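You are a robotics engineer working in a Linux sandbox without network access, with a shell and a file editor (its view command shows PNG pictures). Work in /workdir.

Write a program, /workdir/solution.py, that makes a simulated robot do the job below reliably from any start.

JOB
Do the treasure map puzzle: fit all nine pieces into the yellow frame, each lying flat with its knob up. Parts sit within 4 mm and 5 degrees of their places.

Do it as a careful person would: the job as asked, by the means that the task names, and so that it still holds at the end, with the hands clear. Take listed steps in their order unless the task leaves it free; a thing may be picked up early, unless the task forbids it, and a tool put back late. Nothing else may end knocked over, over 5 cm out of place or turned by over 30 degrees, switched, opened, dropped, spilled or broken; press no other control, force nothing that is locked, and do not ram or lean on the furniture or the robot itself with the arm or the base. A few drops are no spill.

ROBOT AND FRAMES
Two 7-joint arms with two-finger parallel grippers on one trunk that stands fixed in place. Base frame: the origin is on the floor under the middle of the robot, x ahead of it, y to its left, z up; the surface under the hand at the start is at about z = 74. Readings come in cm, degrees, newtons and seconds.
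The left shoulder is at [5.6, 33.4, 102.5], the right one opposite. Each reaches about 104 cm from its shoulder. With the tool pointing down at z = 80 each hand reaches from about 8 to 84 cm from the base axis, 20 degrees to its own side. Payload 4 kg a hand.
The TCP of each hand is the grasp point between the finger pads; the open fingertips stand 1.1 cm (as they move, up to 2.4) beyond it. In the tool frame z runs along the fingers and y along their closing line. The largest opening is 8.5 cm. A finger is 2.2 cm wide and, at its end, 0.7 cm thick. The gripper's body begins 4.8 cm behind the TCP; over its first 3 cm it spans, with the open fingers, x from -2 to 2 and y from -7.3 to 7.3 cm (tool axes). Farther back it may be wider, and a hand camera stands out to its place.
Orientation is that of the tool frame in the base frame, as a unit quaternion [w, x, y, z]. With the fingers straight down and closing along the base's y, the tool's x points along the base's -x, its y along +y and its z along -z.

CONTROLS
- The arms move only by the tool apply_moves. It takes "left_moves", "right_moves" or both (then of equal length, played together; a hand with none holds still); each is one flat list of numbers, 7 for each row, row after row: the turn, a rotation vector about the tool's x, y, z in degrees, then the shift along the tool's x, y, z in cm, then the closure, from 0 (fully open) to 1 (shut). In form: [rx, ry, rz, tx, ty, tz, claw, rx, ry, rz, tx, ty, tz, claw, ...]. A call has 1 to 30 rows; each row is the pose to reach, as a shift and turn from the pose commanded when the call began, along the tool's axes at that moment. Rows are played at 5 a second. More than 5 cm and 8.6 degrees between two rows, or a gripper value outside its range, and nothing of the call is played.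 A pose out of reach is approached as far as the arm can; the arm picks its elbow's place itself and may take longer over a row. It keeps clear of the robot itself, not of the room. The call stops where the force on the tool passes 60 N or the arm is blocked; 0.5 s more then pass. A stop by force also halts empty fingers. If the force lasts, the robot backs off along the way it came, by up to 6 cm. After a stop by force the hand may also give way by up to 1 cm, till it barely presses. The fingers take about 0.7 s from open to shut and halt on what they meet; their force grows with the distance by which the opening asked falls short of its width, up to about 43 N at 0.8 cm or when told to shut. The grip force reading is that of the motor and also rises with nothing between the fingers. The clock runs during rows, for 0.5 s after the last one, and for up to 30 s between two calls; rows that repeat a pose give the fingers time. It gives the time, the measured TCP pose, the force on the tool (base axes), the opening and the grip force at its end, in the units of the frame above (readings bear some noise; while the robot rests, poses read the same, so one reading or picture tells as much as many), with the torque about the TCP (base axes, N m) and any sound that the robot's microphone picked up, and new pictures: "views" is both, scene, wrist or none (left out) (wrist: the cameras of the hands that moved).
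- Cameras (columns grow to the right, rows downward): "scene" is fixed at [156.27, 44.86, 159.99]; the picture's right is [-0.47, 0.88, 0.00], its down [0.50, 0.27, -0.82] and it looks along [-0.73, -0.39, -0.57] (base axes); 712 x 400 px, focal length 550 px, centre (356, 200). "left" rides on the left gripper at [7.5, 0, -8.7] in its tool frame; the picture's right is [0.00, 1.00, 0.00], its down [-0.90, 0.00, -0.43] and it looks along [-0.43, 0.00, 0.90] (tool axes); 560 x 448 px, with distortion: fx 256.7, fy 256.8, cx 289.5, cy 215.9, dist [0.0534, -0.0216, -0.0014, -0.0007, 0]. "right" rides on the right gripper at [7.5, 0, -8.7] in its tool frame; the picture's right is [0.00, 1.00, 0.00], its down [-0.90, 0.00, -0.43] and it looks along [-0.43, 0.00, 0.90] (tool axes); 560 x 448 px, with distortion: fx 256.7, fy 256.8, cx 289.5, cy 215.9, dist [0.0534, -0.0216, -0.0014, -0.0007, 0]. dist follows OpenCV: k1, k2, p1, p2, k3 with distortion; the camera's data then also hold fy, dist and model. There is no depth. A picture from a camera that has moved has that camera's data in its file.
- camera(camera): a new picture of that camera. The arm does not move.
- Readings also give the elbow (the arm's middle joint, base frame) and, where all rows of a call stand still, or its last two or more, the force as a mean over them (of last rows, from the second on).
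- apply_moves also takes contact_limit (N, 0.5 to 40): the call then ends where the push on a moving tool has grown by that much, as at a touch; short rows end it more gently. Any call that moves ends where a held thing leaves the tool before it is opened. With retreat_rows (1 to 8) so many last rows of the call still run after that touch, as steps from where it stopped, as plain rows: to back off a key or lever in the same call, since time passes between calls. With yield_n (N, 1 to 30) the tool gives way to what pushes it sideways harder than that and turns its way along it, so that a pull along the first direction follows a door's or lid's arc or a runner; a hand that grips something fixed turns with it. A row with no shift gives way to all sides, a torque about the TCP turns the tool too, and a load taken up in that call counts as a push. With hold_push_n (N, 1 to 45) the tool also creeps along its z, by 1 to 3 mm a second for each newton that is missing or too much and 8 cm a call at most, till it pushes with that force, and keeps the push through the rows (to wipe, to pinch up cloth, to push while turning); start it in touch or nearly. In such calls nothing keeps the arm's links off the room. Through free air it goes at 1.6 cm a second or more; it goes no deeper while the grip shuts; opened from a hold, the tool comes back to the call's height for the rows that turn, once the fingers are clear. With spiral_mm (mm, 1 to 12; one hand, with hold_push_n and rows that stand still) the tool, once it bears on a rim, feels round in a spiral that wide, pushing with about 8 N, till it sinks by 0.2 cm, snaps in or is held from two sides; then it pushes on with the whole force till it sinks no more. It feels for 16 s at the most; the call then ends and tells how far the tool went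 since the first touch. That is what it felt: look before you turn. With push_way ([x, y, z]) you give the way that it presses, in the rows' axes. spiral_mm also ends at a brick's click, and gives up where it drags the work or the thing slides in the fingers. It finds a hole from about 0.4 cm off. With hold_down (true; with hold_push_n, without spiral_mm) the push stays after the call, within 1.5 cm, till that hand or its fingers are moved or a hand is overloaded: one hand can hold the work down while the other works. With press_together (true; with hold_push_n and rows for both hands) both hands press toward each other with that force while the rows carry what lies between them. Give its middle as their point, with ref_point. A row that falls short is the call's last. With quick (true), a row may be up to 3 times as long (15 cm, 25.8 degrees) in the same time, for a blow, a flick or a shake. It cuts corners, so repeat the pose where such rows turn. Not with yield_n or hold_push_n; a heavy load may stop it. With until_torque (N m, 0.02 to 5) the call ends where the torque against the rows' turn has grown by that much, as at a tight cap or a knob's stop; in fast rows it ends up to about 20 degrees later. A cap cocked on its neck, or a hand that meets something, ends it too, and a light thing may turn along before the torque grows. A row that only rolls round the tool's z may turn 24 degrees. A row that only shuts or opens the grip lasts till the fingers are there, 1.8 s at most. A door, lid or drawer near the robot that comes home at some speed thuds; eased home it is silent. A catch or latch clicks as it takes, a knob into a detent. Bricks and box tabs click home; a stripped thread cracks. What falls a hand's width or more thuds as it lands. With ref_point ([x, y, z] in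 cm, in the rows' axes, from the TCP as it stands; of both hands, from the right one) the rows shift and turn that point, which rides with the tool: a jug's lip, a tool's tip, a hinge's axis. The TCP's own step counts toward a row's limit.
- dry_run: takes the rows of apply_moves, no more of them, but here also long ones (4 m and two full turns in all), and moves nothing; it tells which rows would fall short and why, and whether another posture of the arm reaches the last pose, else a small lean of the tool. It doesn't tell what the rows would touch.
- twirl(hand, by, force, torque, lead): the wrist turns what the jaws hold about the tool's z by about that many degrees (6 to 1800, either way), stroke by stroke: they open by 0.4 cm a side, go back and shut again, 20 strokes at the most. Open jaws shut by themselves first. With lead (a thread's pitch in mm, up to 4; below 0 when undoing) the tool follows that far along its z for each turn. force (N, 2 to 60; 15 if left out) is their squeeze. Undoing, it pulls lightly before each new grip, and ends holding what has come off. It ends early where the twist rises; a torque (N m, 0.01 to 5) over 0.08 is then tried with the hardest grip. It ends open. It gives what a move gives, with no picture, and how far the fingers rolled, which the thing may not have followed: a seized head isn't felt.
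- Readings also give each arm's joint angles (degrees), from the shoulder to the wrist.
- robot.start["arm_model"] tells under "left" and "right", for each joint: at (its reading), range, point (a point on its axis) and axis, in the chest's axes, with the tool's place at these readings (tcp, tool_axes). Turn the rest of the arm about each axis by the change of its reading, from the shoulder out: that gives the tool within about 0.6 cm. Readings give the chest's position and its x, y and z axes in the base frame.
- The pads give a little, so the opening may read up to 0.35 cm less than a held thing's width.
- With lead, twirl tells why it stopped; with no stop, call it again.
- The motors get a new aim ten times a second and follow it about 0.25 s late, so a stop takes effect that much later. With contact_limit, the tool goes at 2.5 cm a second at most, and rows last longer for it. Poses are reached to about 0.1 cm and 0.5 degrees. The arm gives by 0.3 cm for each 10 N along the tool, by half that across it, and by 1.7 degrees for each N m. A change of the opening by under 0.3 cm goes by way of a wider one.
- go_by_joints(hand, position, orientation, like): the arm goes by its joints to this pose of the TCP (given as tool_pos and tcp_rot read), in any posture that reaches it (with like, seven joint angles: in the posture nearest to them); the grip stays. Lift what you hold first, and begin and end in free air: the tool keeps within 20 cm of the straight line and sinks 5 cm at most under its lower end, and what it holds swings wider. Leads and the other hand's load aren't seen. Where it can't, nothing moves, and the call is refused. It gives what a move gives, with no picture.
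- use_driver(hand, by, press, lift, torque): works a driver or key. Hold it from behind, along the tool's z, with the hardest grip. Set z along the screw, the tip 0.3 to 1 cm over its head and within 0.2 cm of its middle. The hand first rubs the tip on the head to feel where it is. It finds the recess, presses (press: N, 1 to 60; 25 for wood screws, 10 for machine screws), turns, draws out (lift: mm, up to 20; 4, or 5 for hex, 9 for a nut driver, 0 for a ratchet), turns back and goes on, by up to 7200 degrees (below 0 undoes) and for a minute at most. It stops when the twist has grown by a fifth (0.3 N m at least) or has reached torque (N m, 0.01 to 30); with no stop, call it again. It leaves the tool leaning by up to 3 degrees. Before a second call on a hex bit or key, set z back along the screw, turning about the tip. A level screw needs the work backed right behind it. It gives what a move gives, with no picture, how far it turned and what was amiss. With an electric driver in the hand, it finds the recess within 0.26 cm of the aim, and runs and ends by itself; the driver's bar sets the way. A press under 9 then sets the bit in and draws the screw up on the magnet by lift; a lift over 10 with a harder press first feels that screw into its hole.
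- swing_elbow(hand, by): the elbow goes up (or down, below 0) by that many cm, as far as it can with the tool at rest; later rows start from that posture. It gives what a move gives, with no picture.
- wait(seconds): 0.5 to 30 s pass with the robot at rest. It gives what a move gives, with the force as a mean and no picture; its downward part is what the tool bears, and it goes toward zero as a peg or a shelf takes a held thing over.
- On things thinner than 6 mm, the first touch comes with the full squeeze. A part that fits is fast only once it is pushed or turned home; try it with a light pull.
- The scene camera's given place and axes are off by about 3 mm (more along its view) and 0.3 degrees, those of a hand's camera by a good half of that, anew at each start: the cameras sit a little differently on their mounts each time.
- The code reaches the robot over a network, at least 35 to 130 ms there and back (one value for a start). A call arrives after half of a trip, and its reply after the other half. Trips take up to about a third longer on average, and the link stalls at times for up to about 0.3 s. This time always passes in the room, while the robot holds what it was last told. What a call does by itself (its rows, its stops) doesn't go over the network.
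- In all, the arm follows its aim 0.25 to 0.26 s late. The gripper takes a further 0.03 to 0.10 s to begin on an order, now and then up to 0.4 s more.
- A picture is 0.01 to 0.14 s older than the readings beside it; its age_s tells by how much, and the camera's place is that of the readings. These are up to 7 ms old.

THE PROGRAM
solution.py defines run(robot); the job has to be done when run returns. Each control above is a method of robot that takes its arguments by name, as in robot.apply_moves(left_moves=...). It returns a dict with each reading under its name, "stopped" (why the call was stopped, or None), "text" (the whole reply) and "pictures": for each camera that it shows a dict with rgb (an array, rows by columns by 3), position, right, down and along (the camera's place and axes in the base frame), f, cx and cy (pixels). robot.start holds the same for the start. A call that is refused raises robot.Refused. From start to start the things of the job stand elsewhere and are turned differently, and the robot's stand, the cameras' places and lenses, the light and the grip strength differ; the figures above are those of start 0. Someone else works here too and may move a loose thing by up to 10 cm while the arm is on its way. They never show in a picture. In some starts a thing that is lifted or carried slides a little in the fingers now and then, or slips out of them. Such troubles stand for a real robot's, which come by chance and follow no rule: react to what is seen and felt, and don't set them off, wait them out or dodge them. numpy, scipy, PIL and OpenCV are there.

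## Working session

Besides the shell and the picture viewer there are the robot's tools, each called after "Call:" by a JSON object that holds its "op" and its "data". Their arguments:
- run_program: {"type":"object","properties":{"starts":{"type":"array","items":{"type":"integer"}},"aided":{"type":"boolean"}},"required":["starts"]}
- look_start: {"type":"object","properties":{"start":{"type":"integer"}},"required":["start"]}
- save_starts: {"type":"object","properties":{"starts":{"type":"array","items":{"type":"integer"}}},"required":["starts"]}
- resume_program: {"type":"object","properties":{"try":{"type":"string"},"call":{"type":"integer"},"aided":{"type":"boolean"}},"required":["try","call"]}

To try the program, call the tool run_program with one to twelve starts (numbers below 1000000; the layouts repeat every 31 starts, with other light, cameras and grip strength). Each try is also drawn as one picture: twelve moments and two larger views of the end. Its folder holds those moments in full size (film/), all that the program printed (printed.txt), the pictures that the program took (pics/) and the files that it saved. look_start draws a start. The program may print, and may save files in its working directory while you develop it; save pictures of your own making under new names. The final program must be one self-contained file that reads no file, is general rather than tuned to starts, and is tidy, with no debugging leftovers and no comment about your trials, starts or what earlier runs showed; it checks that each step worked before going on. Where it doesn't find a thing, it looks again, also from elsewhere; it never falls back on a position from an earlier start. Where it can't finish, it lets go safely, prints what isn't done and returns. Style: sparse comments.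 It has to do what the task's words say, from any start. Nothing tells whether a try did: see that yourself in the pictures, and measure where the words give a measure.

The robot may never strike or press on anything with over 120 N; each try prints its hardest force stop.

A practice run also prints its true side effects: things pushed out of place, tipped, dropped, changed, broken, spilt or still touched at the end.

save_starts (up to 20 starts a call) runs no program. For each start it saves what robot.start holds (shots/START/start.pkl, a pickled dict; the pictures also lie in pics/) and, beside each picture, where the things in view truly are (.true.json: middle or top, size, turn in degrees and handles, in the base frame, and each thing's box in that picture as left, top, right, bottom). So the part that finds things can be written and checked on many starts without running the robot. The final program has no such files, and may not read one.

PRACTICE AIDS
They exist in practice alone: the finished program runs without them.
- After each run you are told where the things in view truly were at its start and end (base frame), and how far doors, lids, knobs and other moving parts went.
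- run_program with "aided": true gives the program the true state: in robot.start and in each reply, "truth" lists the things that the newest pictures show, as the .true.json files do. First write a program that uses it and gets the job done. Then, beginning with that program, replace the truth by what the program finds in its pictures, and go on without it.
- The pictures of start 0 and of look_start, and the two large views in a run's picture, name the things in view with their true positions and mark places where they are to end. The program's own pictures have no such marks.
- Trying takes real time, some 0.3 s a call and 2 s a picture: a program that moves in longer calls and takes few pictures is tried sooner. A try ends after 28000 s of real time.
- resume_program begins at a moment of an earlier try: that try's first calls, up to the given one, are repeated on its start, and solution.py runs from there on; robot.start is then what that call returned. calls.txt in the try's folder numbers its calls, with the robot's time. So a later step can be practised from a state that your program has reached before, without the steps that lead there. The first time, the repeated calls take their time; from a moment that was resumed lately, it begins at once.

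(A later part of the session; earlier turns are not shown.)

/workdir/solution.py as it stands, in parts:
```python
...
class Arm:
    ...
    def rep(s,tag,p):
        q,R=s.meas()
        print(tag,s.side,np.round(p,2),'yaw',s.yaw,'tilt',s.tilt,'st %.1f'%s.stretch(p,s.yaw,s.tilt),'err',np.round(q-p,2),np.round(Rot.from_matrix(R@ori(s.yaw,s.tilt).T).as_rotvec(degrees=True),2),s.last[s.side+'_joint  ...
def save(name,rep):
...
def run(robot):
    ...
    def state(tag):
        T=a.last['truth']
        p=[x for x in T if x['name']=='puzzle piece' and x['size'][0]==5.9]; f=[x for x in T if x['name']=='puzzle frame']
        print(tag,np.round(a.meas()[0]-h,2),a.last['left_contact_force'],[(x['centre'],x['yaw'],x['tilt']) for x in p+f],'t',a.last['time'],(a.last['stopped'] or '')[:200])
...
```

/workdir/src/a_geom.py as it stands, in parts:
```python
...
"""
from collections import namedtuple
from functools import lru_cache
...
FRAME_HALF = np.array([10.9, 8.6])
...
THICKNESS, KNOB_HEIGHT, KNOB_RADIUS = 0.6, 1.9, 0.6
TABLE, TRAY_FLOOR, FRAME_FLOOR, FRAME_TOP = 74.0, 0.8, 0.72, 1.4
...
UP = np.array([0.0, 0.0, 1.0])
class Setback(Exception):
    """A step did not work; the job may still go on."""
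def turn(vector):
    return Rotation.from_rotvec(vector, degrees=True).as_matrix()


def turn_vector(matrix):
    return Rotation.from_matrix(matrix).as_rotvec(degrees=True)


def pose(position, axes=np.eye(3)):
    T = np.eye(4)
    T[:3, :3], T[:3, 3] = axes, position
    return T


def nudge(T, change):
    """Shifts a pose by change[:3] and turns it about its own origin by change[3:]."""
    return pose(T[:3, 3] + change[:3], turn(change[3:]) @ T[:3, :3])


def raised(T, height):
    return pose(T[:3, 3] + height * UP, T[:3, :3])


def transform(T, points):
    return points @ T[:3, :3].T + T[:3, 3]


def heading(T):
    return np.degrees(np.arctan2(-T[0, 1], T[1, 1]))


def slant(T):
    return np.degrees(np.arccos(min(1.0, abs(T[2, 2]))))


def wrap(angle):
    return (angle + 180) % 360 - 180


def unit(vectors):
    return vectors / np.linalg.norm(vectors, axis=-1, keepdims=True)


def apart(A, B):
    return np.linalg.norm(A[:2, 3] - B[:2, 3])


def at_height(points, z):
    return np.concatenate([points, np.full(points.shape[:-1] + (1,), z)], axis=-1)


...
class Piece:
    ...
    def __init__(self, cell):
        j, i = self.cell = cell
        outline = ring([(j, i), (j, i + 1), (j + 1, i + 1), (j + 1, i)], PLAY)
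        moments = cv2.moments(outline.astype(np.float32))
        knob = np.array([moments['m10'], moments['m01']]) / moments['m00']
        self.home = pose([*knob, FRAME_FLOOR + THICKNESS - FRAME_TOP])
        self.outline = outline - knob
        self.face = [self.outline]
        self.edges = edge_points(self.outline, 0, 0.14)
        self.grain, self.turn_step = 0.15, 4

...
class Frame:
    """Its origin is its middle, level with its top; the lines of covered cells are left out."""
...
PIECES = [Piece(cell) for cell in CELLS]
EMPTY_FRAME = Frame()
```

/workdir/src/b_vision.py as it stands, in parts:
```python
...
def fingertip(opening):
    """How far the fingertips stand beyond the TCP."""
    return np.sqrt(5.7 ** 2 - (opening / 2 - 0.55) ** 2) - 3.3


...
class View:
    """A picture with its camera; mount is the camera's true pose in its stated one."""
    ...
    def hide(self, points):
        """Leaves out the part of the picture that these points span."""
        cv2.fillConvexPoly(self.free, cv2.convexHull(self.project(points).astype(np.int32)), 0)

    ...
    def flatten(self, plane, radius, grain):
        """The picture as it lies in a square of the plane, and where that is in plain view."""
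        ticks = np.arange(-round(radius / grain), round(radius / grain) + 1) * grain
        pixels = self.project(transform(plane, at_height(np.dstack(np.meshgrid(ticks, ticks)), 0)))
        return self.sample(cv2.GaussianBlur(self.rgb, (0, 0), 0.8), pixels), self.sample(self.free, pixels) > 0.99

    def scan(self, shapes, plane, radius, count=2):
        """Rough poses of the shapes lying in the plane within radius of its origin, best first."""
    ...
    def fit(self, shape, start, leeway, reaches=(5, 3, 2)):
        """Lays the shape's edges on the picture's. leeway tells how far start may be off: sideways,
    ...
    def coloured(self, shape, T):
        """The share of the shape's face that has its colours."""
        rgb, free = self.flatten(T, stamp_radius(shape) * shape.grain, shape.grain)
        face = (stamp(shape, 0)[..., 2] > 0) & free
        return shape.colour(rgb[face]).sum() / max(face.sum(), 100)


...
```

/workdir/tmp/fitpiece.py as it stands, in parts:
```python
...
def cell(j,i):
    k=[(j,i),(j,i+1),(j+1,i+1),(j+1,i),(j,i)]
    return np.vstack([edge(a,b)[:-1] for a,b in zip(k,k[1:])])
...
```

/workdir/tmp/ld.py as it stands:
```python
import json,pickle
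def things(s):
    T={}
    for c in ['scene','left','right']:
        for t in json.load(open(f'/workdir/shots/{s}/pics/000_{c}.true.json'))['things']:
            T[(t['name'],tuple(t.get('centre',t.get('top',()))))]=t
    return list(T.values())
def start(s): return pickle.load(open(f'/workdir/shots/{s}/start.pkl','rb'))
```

```bash
cd /workdir && sed -i 's/self.grain, self.turn_step = 0.15, 4/self.grain, self.turn_step = 0.2, 5/' src/a_geom.py && python3 tmp/t7.py | tail -19 | cut -c1-200
cat > src/c_arm.py <<'EOF'


OPEN, AJAR, SHUT = 0.0, 0.62, 1.0
TOOL_LENGTH, LONGEST_STRETCH, WIDEST_TWIST = 31.0, 70.5, 140
TRAVEL_HEIGHT = TABLE + 13
TIP_CLEARANCE = 0.35


def hand_axes(yaw, tilt):
    """Fingers down; a tilt of 25 makes the hand's camera look straight down."""
    return turn(yaw * UP) @ turn([0, tilt, 0]) @ np.diag([-1.0, 1.0, -1.0])


def knob_grip(yaw, tilt):
    """The tool's pose in a piece's axes, with the pads on the knob and the tips clear of the face."""
    axes, middle = hand_axes(yaw, tilt), 1.2
    beyond = (middle - TIP_CLEARANCE - 1.1 * abs(axes[2, 0])) / abs(axes[2, 2])
    return pose(middle * UP + axes[:, 2] * (beyond - fingertip(2 * KNOB_RADIUS)), axes)


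GRIP_ANGLES = np.array(list(product(range(0, 360, 5), range(0, 31, 5))))
GRIPS = np.array([knob_grip(*angles) for angles in GRIP_ANGLES])
GRIP_COSTS = ((GRIP_ANGLES[:, 1] - 20) / 10) ** 2


class Arm:
    def __init__(self, robot, side):
        self.robot, self.side, self.sign = robot, side, 1 if side == 'left' else -1
        self.shoulder = np.array([5.6, 33.4 * self.sign, 102.5])
        self.mount, self.calibrated = np.eye(4), False
        self.claw, self.parked = OPEN, False
        self.held = None
        self.read(robot.start)
        self.aim = self.tool

    def read(self, reply):
        w, x, y, z = reply[self.side + '_tcp_rot']
        self.tool = pose(reply[self.side + '_tool_pos'], Rotation.from_quat([x, y, z, w]).as_matrix())
        self.opening = reply[self.side + '_grip_width']
        self.wrist_angle = -self.sign * reply[self.side + '_joint angles'][6]
        self.reply = reply

    def view(self):
        if self.side not in (self.reply.get('pictures') or {}):
            self.read(self.robot.camera(camera=self.side))
        return View(self.reply['pictures'][self.side], self.mount, self.opening)

    def tip_height(self):
        return self.tool[2, 3] + fingertip(self.opening) * self.tool[2, 2] - 1.1 * abs(self.tool[2, 0])

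    def bearing(self, T):
        return np.degrees(np.arctan2(T[..., 1, 3] - self.shoulder[1], T[..., 0, 3] - self.shoulder[0]))

    def twist(self, T):
        """About how far the wrist is turned from the middle of its range at this pose."""
        return wrap(heading(T) - self.bearing(T) - 180)

    def stretch(self, T):
        return np.linalg.norm(T[..., :3, 3] - TOOL_LENGTH * T[..., :3, 2] - self.shoulder, axis=-1)

    def strain(self, T):
        """How awkward poses are; infinite where they are out of reach."""
        stretch, twist = self.stretch(T), self.twist(T)
        within = (stretch <= LONGEST_STRETCH) & (abs(twist) <= WIDEST_TWIST)
        return np.where(within, ((stretch - 55) / 14) ** 4 + (twist / 110) ** 4, np.inf)

    def play(self, poses, **options):
        """Plays poses as rows and tells whether the call ran to its end."""
        rows = []
        for T in poses:
            step = np.linalg.inv(self.aim) @ T
            rows += [*turn_vector(step[:3, :3]), *step[:3, 3], self.claw]
        self.read(self.robot.apply_moves(**{self.side + '_moves': [float(x) for x in rows]}, **options))
        self.parked = False
        # Rows count from the commanded pose, which gives way to the measured one at a stop.
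        error = difference(self.tool, poses[-1])
        steady = not self.reply['stopped'] and 'hold_push_n' not in options and within(error, 0.35, 1.2)
        self.aim = nudge(poses[-1], 0.3 * error) if steady else self.tool
        if self.held and self.opening < KNOB_RADIUS:
            self.held = None
            raise Setback('the piece slipped out of the fingers')
        return not self.reply['stopped']

    def path(self, goals, step):
        """Straight lines through the goals, turning the way that the wrist has room for."""
        poses, start = [], self.aim
        twist = self.wrist_angle + wrap(self.twist(start) - self.wrist_angle)
        for goal in goals:
            spin = self.twist(goal) - twist + self.bearing(goal) - self.bearing(start)
            change = difference(pose(goal[:3, 3], turn(-spin * UP) @ goal[:3, :3]), start)
            count = int(max(np.linalg.norm(change[:3]) / step, np.hypot(spin, np.linalg.norm(change[3:])) / 7)) + 1
            poses += [nudge(nudge(start, change * share), np.r_[0, 0, 0, 0, 0, spin * share])
                      for share in np.arange(1, count + 1) / count]
            start, twist = goal, self.twist(goal)
        return poses

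    def move(self, *goals, step=3.0, look=False, **options):
        """Goes through the goals and tells whether it got to the last one without a stop."""
        poses = self.path(goals, step)
        for first in range(0, len(poses), 21):
            part = poses[first:first + 21]
            views = 'wrist' if look and first + 21 >= len(poses) else 'none'
            if not self.play(part + 2 * part[-1:], views=views, **options):
                return False
        return within(difference(self.tool, goals[-1]), 0.6, 2)

    def reach(self, *goals, look=False):
        if not (self.move(*goals, look=look) or self.move(goals[-1], look=look)):
            raise Setback('the %s hand did not get where it should' % self.side)

    def travel(self, goal, claw, look=False):
        """Takes the empty hand to goal, over the things on the table."""
        self.claw = claw
        if apart(self.aim, goal) < 8:
            return self.reach(goal, look=look)
        self.reach(*[raised(T, max(0, TRAVEL_HEIGHT - T[2, 3])) for T in (self.aim, goal)], goal, look=look)

    def lower(self, goal, step=0.3):
        """Goes gently towards goal and tells whether it touched something on the way."""
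        return not self.move(goal, step=step, contact_limit=3)

    def press(self, poses, force):
        """Plays poses while pushing straight down."""
        self.play(poses, hold_push_n=force, push_way=[float(x) for x in -self.aim[2, :3]])

    def grip(self, claw):
        self.claw = claw
        self.play(3 * [self.aim])

    def survey(self, place, distance=26, twist=0):
        """A view of this place from above, or from as near as the arm gets."""
        target = pose([*place, TABLE + FRAME_TOP])
        axes = hand_axes(self.bearing(target) + 180 + twist, 22)
        T = pose(target[:3, 3] - axes @ transform(CAMERA_IN_TOOL, distance * np.array([0, -0.2, 1])), axes)
        while self.stretch(T) > LONGEST_STRETCH:
            T[:2, 3] -= unit(T[:2, 3] - self.shoulder[:2])
        self.travel(T, SHUT if self.held else OPEN, look=True)
        return self.view()

    def park(self):
        if not self.parked:
            T = pose([38, 50 * self.sign, 100])
            self.travel(pose(T[:3, 3], hand_axes(self.bearing(T) + 180 + self.twist(self.aim), 0)), OPEN)
            self.parked = True
EOF
```

```text
4 [(4, 0.82, 0.6), (7, 0.65, 0.36), (6, 0.63, 0.3), (2, 0.6, 0.31), (6, 0.59, 0.27), (4, 0.58, 0.29), (0, 0.55, 0.23)]
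0 [(0, 0.87, 0.73), (4, 0.63, 0.34), (6, 0.63, 0.17), (6, 0.62, 0.32), (8, 0.61, 0.26), (0, 0.58, 0.27), (4, 0.57, 0.25)]
3 [(3, 0.79, 0.85), (5, 0.71, 0.49), (5, 0.65, 0.37), (3, 0.62, 0.32), (1, 0.57, 0.28), (1, 0.52, 0.24), (2, 0.49, 0.43)]
6 [(6, 1.0, 0.88), (2, 0.82, 0.47), (8, 0.73, 0.4), (8, 0.71, 0.13), (0, 0.71, 0.33), (6, 0.69, 0.43), (0, 0.68, 0.24)]
1 [(1, 0.81, 0.82), (3, 0.61, 0.28), (7, 0.56, 0.22), (5, 0.56, 0.26), (5, 0.54, 0.22), (3, 0.53, 0.22), (0, 0.5, 0.25)]
2 [(2, 0.85, 0.9), (6, 0.73, 0.38), (0, 0.59, 0.26), (8, 0.54, 0.31), (2, 0.54, 0.23), (4, 0.53, 0.24), (1, 0.53, 0.09)]
5 [(5, 0.75, 0.86), (3, 0.61, 0.42), (5, 0.61, 0.19), (3, 0.58, 0.51), (6, 0.58, 0.2), (1, 0.57, 0.23), (8, 0.56, 0.37)]
8 [(8, 0.74, 0.86), (0, 0.61, 0.19), (1, 0.58, 0.15), (8, 0.55, 0.5), (6, 0.54, 0.14), (0, 0.53, 0.1), (6, 0.51, 0.28)]
7 [(7, 0.78, 0.86), (7, 0.65, 0.58), (6, 0.52, 0.24), (1, 0.5, 0.34), (8, 0.49, 0.05), (6, 0.46, 0.2), (1, 0.46, 0.17)]
12 right [ 62. -33.  91.] 2.8s *6 1.02 0.81 | 2 0.87 0.40 | 8 0.80 0.46 | 0 0.77 0.15 | 8 0.75 0.30 | 0 0.72 0.22 | 6 0.69 0.28 | 1 0.62 0.20 | 5 0.61 0.25 | 3 0.60 0.37 | 2 0.60 0.12 | 5 0.59 0.13
13 right [ 52. -36.  91.] 2.8s *0 1.04 0.77 | *3 0.97 0.65 | 5 0.90 0.25 | 5 0.79 0.22 | 0 0.74 0.22 | 8 0.73 0.39 | 6 0.72 0.26 | 6 0.71 0.32 | 2 0.71 0.37 | 1 0.69 0.25 | 2 0.68 0.28 | 3 0.68 0.21
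14 right [ 53. -44.  91.] 2.8s *0 1.04 0.67 | *3 0.94 0.81 | *4 0.90 0.63 | 5 0.75 0.39 | *6 0.72 0.77 | 0 0.72 0.21 | 5 0.70 0.24 | 6 0.69 0.25 | 8 0.69 0.41 | 2 0.67 0.31 | 1 0.65 0.39 | 2 0.65 0.29
15 right [ 52. -52.  91.] 2.8s *0 1.01 0.74 | *4 0.90 0.79 | 0 0.71 0.23 | 8 0.70 0.44 | 6 0.67 0.37 | 2 0.65 0.20 | 6 0.63 0.29 | 4 0.63 0.33 | 7 0.59 0.20 | 1 0.58 0.29 | 7 0.58 0.07 | 2 0.57 0.37
16 right [ 51. -51.  91.] 2.8s *4 0.90 0.70 | *0 0.76 0.82 | 6 0.65 0.20 | 0 0.64 0.30 | 2 0.63 0.20 | 2 0.63 0.35 | 4 0.62 0.27 | 6 0.61 0.27 | 8 0.60 0.41 | 7 0.58 0.26 | 7 0.52 0.13 | 8 0.51 0.23
17 right [ 52. -43.  91.] 2.8s *0 1.08 0.75 | *3 1.04 0.77 | *4 0.94 0.67 | 5 0.89 0.32 | 8 0.80 0.18 | 5 0.78 0.41 | 6 0.74 0.28 | 6 0.72 0.44 | 0 0.72 0.17 | 1 0.71 0.25 | 3 0.69 0.25 | 2 0.69 0.30
18 right [ 52. -36.  91.] 2.8s *3 0.99 0.61 | *0 0.86 0.68 | 5 0.85 0.26 | 5 0.80 0.20 | 1 0.72 0.23 | 3 0.70 0.31 | 6 0.67 0.19 | 0 0.67 0.28 | 2 0.67 0.35 | 8 0.65 0.36 | 2 0.65 0.26 | 7 0.61 0.18
19 right [ 61. -33.  91.] 2.8s *6 1.04 0.84 | 2 0.89 0.41 | 8 0.79 0.49 | 0 0.77 0.15 | 0 0.74 0.20 | 8 0.73 0.29 | 6 0.68 0.32 | 1 0.64 0.19 | 5 0.63 0.21 | 5 0.63 0.13 | 3 0.62 0.36 | 1 0.60 0.31
20 left [52.  7. 92.] 2.9s *2 1.11 0.89 | *8 1.02 0.85 | 6 0.96 0.38 | 6 0.80 0.29 | 0 0.79 0.26 | 0 0.77 0.12 | 8 0.72 0.28 | 3 0.71 0.25 | 4 0.70 0.28 | 2 0.69 0.24 | 3 0.69 0.29 | 5 0.69 0.34
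21 left [53. 18. 92.] 2.8s *2 1.08 0.90 | *8 1.04 0.77 | 6 0.89 0.28 | 0 0.81 0.13 | 6 0.75 0.43 | 0 0.72 0.25 | 8 0.68 0.25 | 3 0.67 0.23 | 2 0.66 0.18 | 3 0.66 0.34 | 5 0.64 0.28 | 4 0.63 0.31
```

```bash
cd /workdir && python3 - <<'EOF'
s=open('src/a_geom.py').read()
s=s.replace("from collections import namedtuple","from collections import Counter, namedtuple")
s=s.replace("np.degrees(np.arctan2(-T[0, 1], T[1, 1]))","np.degrees(np.arctan2(-T[..., 0, 1], T[..., 1, 1]))")
s=s.replace('''def raised(T, height):''','''def difference(A, B):
    """The change that nudges B to A."""
    return np.r_[A[:3, 3] - B[:3, 3], turn_vector(A[:3, :3] @ B[:3, :3].T)]


def within(change, distance, angle):
    return np.linalg.norm(change[:3]) < distance and np.linalg.norm(change[3:]) < angle


def raised(T, height):''')
open('src/a_geom.py','w').write(s)
s=open('src/c_arm.py').read()
s=s.replace('''    def tip_height(self):
        return self.tool[2, 3] + fingertip(self.opening) * self.tool[2, 2] - 1.1 * abs(self.tool[2, 0])
''','''    def tips_over(self, T):
        """How high the lower edge of the fingertips is over the plane of T."""
        return transform(np.linalg.inv(T) @ self.tool, np.array([-1.1, 0, fingertip(self.opening)]))[2]
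''')
s=s.replace("within = (stretch <= LONGEST_STRETCH)","reachable = (stretch <= LONGEST_STRETCH)").replace("np.where(within,","np.where(reachable,")
open('src/c_arm.py','w').write(s)
EOF
cat > src/d_job.py <<'EOF'


Hold = namedtuple('Hold', 'piece pose origin')
Plan = namedtuple('Plan', 'cost piece arm grip goal')
ON_TABLE, ON_TRAY = TABLE + THICKNESS, TABLE + TRAY_FLOOR + THICKNESS
CARRY_HEIGHT = ON_TRAY + 3.6
PEEK, HOVER = 4.5, 1.05
MOST_TRIES = 7
SEARCH_PATTERN = [(0, -30), (0, 30), (0, 0), (-3, 48), (-3, -48), (12, -20), (12, 20), (-12, -20), (-12, 20)]
LEANS = [turn(20 * turn(angle * UP)[0]) for angle in range(0, 360, 60)]


def level(position, yaw, height):
    return pose([*position[:2], height], turn(yaw * UP))


def name(piece):
    return 'the piece of row %d, column %d' % (3 - piece.cell[0], piece.cell[1] + 1)


def best_lie(view, hit):
    """A piece lies as the scan took it to, unless a slant explains the picture much better."""
    flat = view.fit(hit.shape, hit.pose, (0.3, 0.5, 0.3, 4), (6, 4, 2))
    slanted = view.fit(hit.shape, hit.pose, (0.5, 1, 12, 5), (8, 5, 3, 2, 2))
    return max(flat, slanted._replace(quality=slanted.quality - 0.15), key=lambda match: match.quality)


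class Job:
    def __init__(self, robot):
        self.robot = robot
        self.arms = [Arm(robot, 'right'), Arm(robot, 'left')]
        self.arm = self.arms[0]
        self.frame = None
        self.loose, self.seated = {}, set()
        self.tries = Counter()
        self.leads = []

    def slot(self, piece):
        return self.frame @ piece.home

    def board(self):
        return Frame([piece.cell for piece in self.seated])

    def missing(self):
        return [piece for piece in PIECES if piece not in self.seated and piece not in self.loose]

    def nearest(self, place):
        return self.arms[int(place[1] > 0)]

    def use(self, arm):
        for other in self.arms:
            if other is not arm:
                other.park()
        self.arm = arm
        if self.frame is not None and not arm.calibrated:
            self.calibrate()

    def calibrate(self):
        views = [self.arm.survey(self.frame[:2, 3], *way) for way in ((23, 60), (29, 0), (23, -60))]
        self.arm.mount, self.frame = calibrate(views, self.board(), self.frame)
        self.arm.calibrated = all([self.track_frame(view) for view in views])
        if not self.arm.calibrated:
            self.frame = None
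            raise Setback('the views of the frame do not agree')

    def find_frame(self):
        scene = View(self.robot.camera(camera='scene')['pictures']['scene'])
        hits = scene.scan([EMPTY_FRAME], pose([60, 0, TABLE + FRAME_TOP]), 40, count=4)
        for place in [hit.pose[:2, 3] for hit in hits] + list(product([60], (0, -25, 25))):
            self.use(self.nearest(place))
            if self.spot_frame(self.arm.survey(place), place):
                return
        raise Setback('the frame was not found')

    def spot_frame(self, view, place):
        hits = view.scan([EMPTY_FRAME], pose([*place, TABLE + FRAME_TOP]), 15, count=4)
        matches = [view.fit(self.board(), hit.pose, (0.5, 0.5, 0.3, 3), (7, 5, 3, 2)) for hit in hits]
        best = max(matches, key=lambda match: match.quality)
        if best.quality > 0.45:
            self.frame = level(best.pose[:2, 3], heading(best.pose), TABLE + FRAME_TOP)
        return best.quality > 0.45

    def track_frame(self, view):
        matches = [view.fit(self.board(), self.frame, (0.4, 0.03, 0.1, 1), reaches)
                   for reaches in ((5, 3, 2), (12, 8, 5, 3, 2))]
        best = max(matches, key=lambda match: match.quality)
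        if best.quality > 0.35:
            self.frame = level(best.pose[:2, 3], heading(best.pose), TABLE + FRAME_TOP)
        return best.quality > 0.35

    def recognise(self, view, plane, radius, shapes=None):
        """Notes the loose pieces that the view shows within radius of the plane's origin."""
        shapes = shapes or [piece for piece in PIECES if piece not in self.seated]
        matches = [best_lie(view, hit) for hit in view.scan(shapes, plane, radius) if hit.quality > 0.5]
        taken = {piece: self.slot(piece) for piece in self.seated}
        for piece, T, quality in sorted(matches, key=lambda match: -match.quality):
            if (quality > 0.5 and piece not in taken and view.coloured(piece, T) > 0.15
                    and all(apart(T, other) > 1.5 for other in taken.values())):
                self.loose = {other: place for other, place in self.loose.items() if apart(T, place) > 1.5}
                self.loose[piece] = taken[piece] = T

    def search(self):
        """Looks for the pieces whose place is not known, first where one was lost."""
        places = self.leads + list(self.frame[:2, 3] + SEARCH_PATTERN)
        for twist, (index, place) in product((0, 45), enumerate(places)):
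            if not self.missing():
                break
            self.use(self.nearest(place))
            view = self.arm.survey(place, twist=twist)
            self.recognise(view, pose([*place, ON_TRAY]), 20)
            for lean in LEANS:
                if index < len(self.leads) and self.missing():
                    self.recognise(view, pose([*place, ON_TRAY + 1.2], lean), 6, self.missing())
        self.leads = []

    def best_plan(self, piece, start, goal):
        """The easiest way from start to goal in one grip; a new try prefers another side of the knob."""
        novelty = 2 * min(self.tries[piece], 1) * (1 + np.cos(np.radians(GRIP_ANGLES[:, 0] + 140 * self.tries[piece])))
        plans = []
        for arm in self.arms:
            costs = GRIP_COSTS + novelty + arm.strain(start @ GRIPS) + arm.strain(goal @ GRIPS) + 2 * (arm is not self.arm)
            plans.append(Plan(costs.min(), piece, arm, GRIPS[costs.argmin()], goal))
        return min(plans, key=lambda plan: plan.cost)

    def in_the_way(self, piece):
        T = self.loose[piece]
        over_frame = (abs(transform(np.linalg.inv(self.frame), T[:3, 3])[:2]) < FRAME_HALF + 2).all()
        return over_frame or T[2, 3] > ON_TRAY + 0.7

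    def next_plan(self, pieces):
        """Strays first, then from the middle outwards, so that no piece has to go between two others."""
        pieces = [piece for piece in pieces if self.in_the_way(piece)] or pieces
        plans = [self.best_plan(piece, self.loose[piece], self.slot(piece)) for piece in pieces]
        plans = [plan for plan in plans if np.isfinite(plan.cost)
                 and all(apart(T, plan.goal) > 7 for piece, T in self.loose.items() if piece is not plan.piece)]
        if not plans:
            return self.plan_stopover(min(pieces, key=self.tries.get))
        return min(plans, key=lambda plan: (2 - plan.piece.cell.count(1), plan.cost))

    def plan_stopover(self, piece):
        """Takes the piece to a bare spot of a tray from which one grip gets it to its slot."""
        self.tries[piece] += 1
        start, slot = self.loose[piece], self.slot(piece)
        for offset in sorted((-30, 30), key=lambda y: abs(self.frame[1, 3] + y - start[1, 3])):
            place = self.frame[:2, 3] + (0, offset)
            self.use(self.nearest(place))
            rgb, free = self.arm.survey(place).flatten(pose([*place, TABLE + TRAY_FLOOR]), 20, 0.25)
            maroon = free & (rgb[..., 0] > 1.2 * rgb[..., 1:].max(-1)) & (rgb[..., 2] > 0.75 * rgb[..., 1])
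            room = 0.25 * cv2.distanceTransform(np.pad(cv2.medianBlur(maroon.astype(np.uint8), 5), 1), cv2.DIST_L2, 5)
            spots = place - 20 + 2 * np.argwhere(room[1::8, 1::8].T > 5.2)
            options = []
            for spot, yaw in product(spots, range(0, 360, 30)):
                stop = level(spot, yaw, ON_TRAY)
                plan = self.best_plan(piece, start, stop)
                options.append(plan._replace(cost=plan.cost + self.best_plan(piece, stop, slot).cost))
            best = min(options, key=lambda plan: plan.cost, default=None)
            if best and np.isfinite(best.cost):
                return best
        raise Setback('there is no way to bring %s to its slot' % name(piece))

    def pick(self, piece, grip):
        arm, expected = self.arm, self.loose.pop(piece)
        self.leads = [expected[:2, 3]]
        arm.travel(raised(expected @ grip, PEEK), AJAR, look=True)
        view = arm.view()
        self.recognise(view, expected, 1.6)
        seen = self.loose.get(piece)
        if seen is None or not within(difference(seen, expected), 2, 12):
            raise Setback('%s does not lie as it did' % name(piece))
        del self.loose[piece]
        # The fingertips feel for the face, which tells its height better than the picture does.
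        if not arm.lower(raised(seen @ grip, -1.4), step=0.4) or arm.tips_over(seen) > 1:
            raise Setback('the fingers did not come down beside the knob')
        height = seen[2, 3] + arm.tips_over(seen)
        for surface in (ON_TABLE, ON_TRAY):
            if abs(height - surface) < 0.25:
                height = surface
        seen = view.fit(piece, raised(seen, height - seen[2, 3]), (0.3, 0, 0.1, 2)).pose
        arm.reach(seen @ grip)
        arm.grip(SHUT)
        if abs(arm.opening - 2 * KNOB_RADIUS) > 0.35:
            raise Setback('the fingers missed the knob')
        arm.held = Hold(piece, np.linalg.inv(arm.tool) @ seen, seen)

    def tool_for(self, T):
        return T @ np.linalg.inv(self.arm.held.pose)

    def carry(self, goal, look=False):
        """Lifts the held piece just clear of the other knobs and takes it over goal."""
        arm = self.arm
        height = max(CARRY_HEIGHT, arm.held.origin[2, 3] + 2.5)
        rise = height - (arm.aim @ arm.held.pose)[2, 3]
        if rise > 0.3:
            arm.reach(raised(arm.aim, rise))
        arm.reach(self.tool_for(raised(goal, height - goal[2, 3])), look=look)

    def sight(self):
        """Measures how the piece sits in the fingers and where the frame lies, in one picture."""
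        arm, view, piece = self.arm, self.arm.view(), self.arm.held.piece
        expected = arm.tool @ arm.held.pose
        firm = view.fit(piece, expected, (0.2, 0.06, 0.7, 2))
        slid = view.fit(piece, expected, (0.6, 0.6, 10, 6), (12, 8, 5, 3, 2))
        best = slid if slid.quality > firm.quality + 0.2 else firm
        if best.quality < 0.3:
            raise Setback('%s cannot be made out in the fingers' % name(piece))
        arm.held = arm.held._replace(pose=np.linalg.inv(arm.tool) @ best.pose)
        view.hide(transform(best.pose, np.vstack([at_height(1.04 * piece.outline, z) for z in (0, -THICKNESS)])))
        if not self.track_frame(view):
            self.frame = None
            raise Setback('the frame does not lie as it did')

    def stands_proud(self):
        return (self.arm.tool @ self.arm.held.pose)[2, 3] > self.slot(self.arm.held.piece)[2, 3] + 0.25

    def wiggle(self, radius):
        """Feels for the slot in one light circle."""
        slot = raised(self.slot(self.arm.held.piece), 0)
        slot = raised(slot, (self.arm.aim @ self.arm.held.pose)[2, 3] - slot[2, 3])
        circle = [np.r_[radius * np.cos(a), radius * np.sin(a), 0, 0, 0, 7 * radius * np.sin(3 * a)]
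                  for a in np.linspace(0, 2 * np.pi, 13)]
        self.arm.press([self.tool_for(nudge(slot, change)) for change in circle + 2 * [np.zeros(6)]], 2)

    def insert(self):
        arm, piece = self.arm, self.arm.held.piece
        self.carry(self.slot(piece), look=True)
        self.sight()
        for _ in range(2):
            arm.move(self.tool_for(raised(self.slot(piece), HOVER)), step=0.5, contact_limit=5, look=True)
            self.sight()
            hover = self.tool_for(raised(self.slot(piece), HOVER))
            if not within(difference(hover, arm.aim), 0.1, 1):
                arm.move(hover, step=0.3, contact_limit=5)
            arm.lower(raised(hover, -HOVER - 0.7))
            for radius in (0.12, 0.2, 0.3):
                if self.stands_proud():
                    self.wiggle(radius)
            if not self.stands_proud():
                break
        self.release()
        # Patting the face presses it home and tells whether it lies level with the rest.
        arm.lower(raised(arm.aim, -1.4))
        flush = arm.tips_over(self.slot(piece)) < 0.25
        arm.reach(raised(arm.aim, PEEK), look=True)
        view = arm.view()
        self.seated.add(piece)
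        self.track_frame(view)
        if not (flush and self.sits(view, piece)):
            self.seated.remove(piece)
            self.recognise(view, self.slot(piece), 3)
            raise Setback('%s did not go in' % name(piece))

    def sits(self, view, piece):
        match = view.fit(piece, self.slot(piece), (0.3, 0.03, 0.3, 3))
        return match.quality > 0.45 and within(difference(match.pose, self.slot(piece)), 0.35, 4)

    def release(self):
        self.leads = [self.arm.tool[:2, 3]]
        self.arm.held = None
        self.arm.grip(AJAR)

    def lay_down(self, goal):
        piece = self.arm.held.piece
        self.carry(goal)
        self.arm.lower(self.tool_for(raised(goal, -0.8)), step=0.4)
        self.release()
        self.loose[piece] = goal
        self.arm.reach(raised(self.arm.aim, PEEK))

    def transfer(self, plan):
        self.use(plan.arm)
        self.tries[plan.piece] += 1
        self.pick(plan.piece, plan.grip)
        if apart(plan.goal, self.slot(plan.piece)) < 2:
            self.insert()
        else:
            self.lay_down(plan.goal)

    def inspect(self):
        """Looks the whole puzzle over; a piece that no view shows in its slot no longer counts as seated."""
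        doubtful = set(self.seated)
        self.use(self.nearest(self.frame[:2, 3]))
        for twist in (0, 50, -50):
            if doubtful:
                view = self.arm.survey(self.frame[:2, 3], 23, twist)
                if not (self.track_frame(view) or self.spot_frame(view, self.frame[:2, 3])):
                    continue
                doubtful = {piece for piece in doubtful if not self.sits(view, piece)}
        self.seated -= doubtful
        self.leads = [self.frame[:2, 3]]
        return not doubtful

    def recover(self):
        """Leaves the working hand empty, open and above the pieces."""
        arm = self.arm
        if arm.held:
            try:
                return self.lay_down(arm.held.origin)
            except (Setback, self.robot.Refused):
                if arm.held:
                    arm.lower(raised(arm.aim, ON_TABLE - 1 - (arm.aim @ arm.held.pose)[2, 3]), step=0.4)
        if arm.claw == SHUT:
            self.release()
        if arm.aim[2, 3] < CARRY_HEIGHT + 3:
            arm.move(raised(arm.aim, PEEK))

    def step(self):
        """Does the next thing that is due and tells whether there may be more to do."""
        if self.frame is None:
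            self.find_frame()
        if self.missing() and (self.leads or not self.tries):
            self.search()
        pieces = [piece for piece in self.loose if self.tries[piece] < MOST_TRIES]
        if pieces:
            self.transfer(self.next_plan(pieces))
            self.leads = []
            return True
        if not self.inspect():
            return True
        self.search()
        return any(self.tries[piece] < MOST_TRIES for piece in self.loose)

    def work(self):
        setbacks = 0
        while setbacks < 25:
            try:
                if not self.step():
                    break
            except (Setback, self.robot.Refused) as setback:
                print('Setback:', setback)
                setbacks += 1
                self.recover()


def run(robot):
    job = Job(robot)
    job.work()
    for arm in job.arms:
        arm.park()
    undone = [name(piece) for piece in PIECES if piece not in job.seated]
    print('Not fitted: ' + '; '.join(undone) if undone else 'All nine pieces are fitted.')
EOF
cat > src/z_dev.py <<'EOF'


# ---- development logging (not part of the final program) ----
import pickle as _pk, time as _time, traceback as _tb
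np.set_printoptions(precision=2, suppress=True, linewidth=200)
_SIZES=[(7.1,4.8),(6.4,5.6),(7.4,4.5),(6.3,6.6),(7.9,4.7),(6.5,6.7),(7.3,4.9),(5.9,6.0),(7.5,5.0)]
_S={'n':0,'truth':{},'t':0,'rec':[],'frame':None}
def _k(p): return PIECES.index(p) if p in PIECES else 'F'
def _p(T): return '(%.2f %.2f %.2f y%.1f s%.1f)'%(*T[:3,3],heading(T),slant(T))
def _log(*a): print('[%d %.0fs]'%(_S['n'],_S['t']),*a)
def _tr(piece):
    t=_S['truth'].get(_k(piece)); return 'TRUE'+_p(t[0])+' tilt %s'%t[1] if t else ''
class _Robot:
    def __init__(s,r): s._r=r; s.start=r.start; s.Refused=r.Refused
    def __getattr__(s,m):
        def call(**kw):
            rep=getattr(s._r,m)(**kw); _S['n']+=1; _S['t']=rep.get('time',_S['t'])
            for t in rep.get('truth') or []:
                if t['name']=='puzzle piece' and tuple(t['size'][:2]) in _SIZES:
                    k=_SIZES.index(tuple(t['size'][:2])); o=PIECES[k].outline; R=turn(t['yaw']*UP)
                    _S['truth'][k]=(pose(np.array(t['centre'])-R@np.r_[(o.max(0)+o.min(0))/2,0]-[0,0,.63],R),t['tilt'])
                if t['name']=='puzzle frame': _S['truth']['F']=(pose([*t['centre'][:2],75.4],turn(t['yaw']*UP)),t['tilt'])
            st=rep.get('stopped')
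            if st and 'as much as was asked' not in st: _log('STOP',st)
            extra=[l for l in rep.get('text','').split('\n') if 'sound' in l or 'hear' in l or 'thud' in l]
            if extra: _log('SOUND',extra)
            return rep
        return call
def _wrap(cls,m,before=None,after=None):
    f=getattr(cls,m)
    def g(self,*a,**k):
        if before: before(self,*a,**k)
        r=f(self,*a,**k)
        if after: after(self,r,*a,**k)
        return r
    setattr(cls,m,g)
_FITS=[]
_wrap(View,'fit',after=lambda v,r,*a,**k:_FITS.append(r))
def _clear(*a,**k): _FITS.clear()
def _view(arm,v):
    _S['view']=v
    _S['rec'].append(dict(n=_S['n'],side=arm.side,mount=arm.mount,opening=arm.opening,tool=arm.tool,truth=dict(_S['truth']),
        held=arm.held and (_k(arm.held.piece),arm.held.pose),frame=_S['job'].frame,seated=[_k(p) for p in _S['job'].seated],loose={_k(p):T for p,T in _S['job'].loose.items()},
        pic={**arm.reply['pictures'][arm.side],'rgb':cv2.imencode('.png',arm.reply['pictures'][arm.side]['rgb'])[1]},by=_tb.extract_stack()[-3].name,fits=[]))
_wrap(Arm,'view',after=_view)
def _note(v,r,*a,**k):
    if v is _S.get('view') and r.quality>.4: _S['rec'][-1]['fits'].append((_k(r.shape),r.pose,r.quality))
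_wrap(View,'fit',after=_note)
_wrap(Job,'spot_frame',_clear,lambda j,r,*a:_log('spot_frame',r,[round(float(m.quality),2) for m in _FITS],_p(j.frame) if r else '',_tr(None)))
_wrap(Job,'track_frame',after=lambda j,r,*a:_log('   frame',r,'q %.2f %.2f'%(_FITS[-2].quality,_FITS[-1].quality),_p(j.frame),_tr(None)))
_wrap(Job,'calibrate',after=lambda j,r:_log('mount',j.arm.side,difference(j.arm.mount,np.eye(4))))
def _rec0(j,*a,**k): _clear(); _S['loose']=dict(j.loose)
def _rec1(j,r,view,plane,radius,*a):
    top=sorted(_FITS[::2],key=lambda m:-m.quality)[:7 if radius>10 else 2]
    _log('recognise r',radius,plane[:3,3],' '.join('%s:%.2f'%(_k(m.shape),m.quality) for m in top))
    for p,T in j.loose.items():
        if _S['loose'].get(p) is not T: _log('     ',_k(p),_p(T),_tr(p))
_wrap(Job,'recognise',_rec0,_rec1)
_wrap(Job,'transfer',lambda j,plan:_log('== PIECE',_k(plan.piece),plan.arm.side,'cost %.1f'%plan.cost,'tilt %.0f'%slant(plan.grip),'twist %.0f %.0f'%(plan.arm.twist(j.loose[plan.piece]@plan.grip),plan.arm.twist(plan.goal@plan.grip)),'stretch %.0f %.0f'%(plan.arm.stretch(j.loose[plan.piece]@plan.grip),plan.arm.stretch(plan.goal@plan.grip)),'goal',_p(plan.goal)))
def _low(a,r,*x,**k):
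    j=_S['job']; s='   lower touched %s tips %.2f F %s'%(r,a.tips_over(np.eye(4)),a.reply[a.side+'_contact_force'])
    if a.held and j.frame is not None: s+=' err %s'%difference(a.tool@a.held.pose,j.slot(a.held.piece))
    _log(s)
_wrap(Arm,'lower',after=_low)
_wrap(Job,'wiggle',after=lambda j,r,rad:_log('   WIGGLE',rad,difference(j.arm.tool@j.arm.held.pose,j.slot(j.arm.held.piece))))
_wrap(Job,'pick',after=lambda j,r,p,g:_log('   picked w %.2f'%j.arm.opening,_p(j.arm.held.origin),'grip err',difference(j.arm.tool,j.arm.held.origin@g),'j',j.arm.reply[j.arm.side+'_joint angles']))
def _s0(j): _clear(); _S['h']=j.arm.held.pose
def _s1(j,r):
    a=j.arm; _log('   sight q %.2f %.2f'%(_FITS[0].quality,_FITS[1].quality),'moved',difference(a.tool@a.held.pose,a.tool@_S['h']),'free',difference(_FITS[1].pose,a.tool@_S['h'])[2:5],'to slot',difference(a.tool@a.held.pose,j.slot(a.held.piece)),_p(a.tool@a.held.pose),_tr(a.held.piece))
_wrap(Job,'sight',_s0,_s1)
_wrap(Job,'sits',after=lambda j,r,v,p:_log('   sits',_k(p),r,'q %.2f'%_FITS[-1].quality,difference(_FITS[-1].pose,j.slot(p))[[0,1,2,5]],_p(_FITS[-1].pose),_tr(p)))
_wrap(Job,'work',lambda j:_S.update(job=j))
def _mv(a,r,*g,**k):
    if not r and 'contact_limit' not in k: _log('   move fell short',difference(a.tool,g[-1]),'stretch %.1f twist %.0f'%(a.stretch(g[-1]),a.twist(g[-1])),a.reply[a.side+'_joint angles'])
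_wrap(Arm,'move',after=_mv)
_run=run
def run(robot):
    t0=_time.time()
    try: _run(_Robot(robot))
    except Exception: print(_tb.format_exc())
    _log('real %.0f cpu %.0f'%(_time.time()-t0,_time.process_time()))
    _pk.dump(_S['rec'],open('rec.pkl','wb'))
EOF
cat > build.sh <<'EOF'
#!/bin/bash
cd /workdir
cat src/a_geom.py src/b_vision.py src/c_arm.py src/d_job.py > solution.py
[ "$1" = dev ] && cat src/z_dev.py >> solution.py
python3 -c "exec(open('/workdir/solution.py').read())" && wc -l solution.py
EOF
chmod +x build.sh; ./build.sh dev
cat > tmp/t8.py <<'EOF'
import sys; sys.path.insert(0,'/workdir/tmp')
from ld import things,start
import time
exec(''.join(open('/workdir/src/%s.py'%n).read() for n in ('a_geom','b_vision','c_arm','d_job')))
np.set_printoptions(precision=2,suppress=True,linewidth=200)
for s in range(31):
    fr=[t for t in things(s) if t['name']=='puzzle frame'][0]; t0=time.time()
    hits=View(start(s)['pictures']['scene']).scan([EMPTY_FRAME], pose([60, 0, TABLE + FRAME_TOP]), 40, count=4)
    print(s,'%.1fs'%(time.time()-t0),' | '.join('%.2f d%.1f y%.0f'%(h.quality,np.linalg.norm(h.pose[:2,3]-fr['centre'][:2]),wrap(heading(h.pose)-fr['yaw'])) for h in hits))
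EOF
python3 tmp/t8.py
```

```text
928 solution.py
0 1.1s 1.07 d1.0 y-1 | 1.06 d1.0 y179 | 0.72 d3.7 y2 | 0.72 d3.7 y-178
1 1.0s 0.94 d0.5 y1 | 0.93 d0.5 y-179 | 0.57 d3.1 y-2 | 0.56 d3.1 y178
2 1.0s 1.11 d1.1 y-0 | 1.10 d1.0 y-180 | 0.71 d2.4 y-0 | 0.65 d2.6 y-177
3 1.0s 1.03 d0.3 y-1 | 1.01 d0.3 y179 | 0.61 d2.9 y-178 | 0.61 d2.9 y2
4 1.0s 1.09 d0.8 y0 | 1.07 d0.8 y-180 | 0.61 d2.7 y0 | 0.61 d2.7 y-180
5 1.0s 1.11 d0.3 y1 | 1.08 d0.3 y-179 | 0.63 d2.8 y-2 | 0.63 d2.8 y-179
6 1.0s 1.13 d0.6 y-0 | 1.12 d0.6 y-180 | 0.56 d24.6 y84 | 0.56 d2.2 y-0
7 1.1s 1.01 d0.9 y0 | 1.01 d0.9 y-180 | 0.60 d3.6 y-180 | 0.60 d3.6 y0
8 1.0s 1.03 d0.6 y2 | 1.02 d0.6 y-178 | 0.58 d2.5 y-178 | 0.58 d2.5 y2
9 1.1s 0.95 d0.2 y0 | 0.94 d0.2 y-180 | 0.56 d46.3 y-180 | 0.55 d46.3 y0
10 1.0s 1.06 d0.1 y1 | 1.04 d0.1 y-179 | 0.63 d2.6 y1 | 0.63 d2.6 y-179
11 1.0s 0.98 d0.6 y-1 | 0.96 d0.6 y179 | 0.57 d44.5 y170 | 0.57 d44.5 y-10
12 1.1s 1.03 d0.0 y0 | 1.01 d0.0 y-180 | 0.57 d45.1 y177 | 0.57 d3.6 y-3
13 1.0s 1.06 d0.9 y2 | 1.04 d0.6 y-178 | 0.65 d3.3 y179 | 0.57 d3.6 y-1
14 1.1s 1.06 d0.8 y-1 | 1.04 d0.8 y179 | 0.68 d3.3 y-178 | 0.68 d3.3 y2
15 1.1s 1.15 d0.4 y1 | 1.13 d0.4 y-179 | 0.59 d2.7 y1 | 0.58 d2.7 y-179
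16 1.1s 1.06 d0.5 y2 | 1.06 d0.4 y-178 | 0.56 d2.2 y-1 | 0.55 d2.5 y-178
17 1.1s 1.06 d0.3 y-0 | 1.05 d0.4 y-180 | 0.56 d2.5 y-0 | 0.56 d2.5 y-180
18 1.1s 1.10 d0.5 y-1 | 1.09 d0.5 y179 | 0.62 d3.9 y-1 | 0.62 d3.9 y179
19 1.1s 1.08 d1.3 y-1 | 1.07 d1.3 y179 | 0.59 d36.5 y5 | 0.59 d36.8 y-172
20 1.1s 0.98 d0.5 y1 | 0.97 d0.5 y-179 | 0.62 d3.2 y1 | 0.62 d3.2 y-179
21 1.1s 1.07 d0.4 y-0 | 1.04 d0.4 y-180 | 0.61 d45.1 y-171 | 0.60 d45.1 y9
22 1.2s 1.00 d0.4 y-1 | 1.00 d0.4 y179 | 0.59 d3.1 y179 | 0.59 d3.1 y2
23 1.1s 1.13 d0.3 y0 | 1.10 d0.4 y-180 | 0.62 d3.0 y0 | 0.62 d3.0 y-180
24 1.1s 1.03 d0.3 y-1 | 1.01 d0.3 y179 | 0.57 d48.8 y179 | 0.57 d48.8 y-1
25 1.1s 1.04 d0.1 y0 | 1.03 d0.3 y-180 | 0.60 d3.3 y-180 | 0.60 d3.3 y0
26 1.1s 1.10 d0.2 y-1 | 1.07 d0.1 y179 | 0.57 d2.6 y179 | 0.56 d2.6 y-1
27 1.1s 1.08 d0.5 y0 | 1.05 d0.5 y-180 | 0.61 d2.5 y-180 | 0.60 d2.5 y0
28 1.1s 1.09 d0.2 y0 | 1.07 d0.3 y-180 | 0.66 d2.7 y0 | 0.57 d4.0 y0
29 1.1s 1.04 d0.9 y1 | 1.03 d0.9 y-179 | 0.56 d33.7 y7 | 0.56 d33.7 y-173
30 1.1s 1.04 d0.5 y1 | 1.04 d0.5 y-179 | 0.69 d3.2 y1 | 0.69 d3.2 y-179
```

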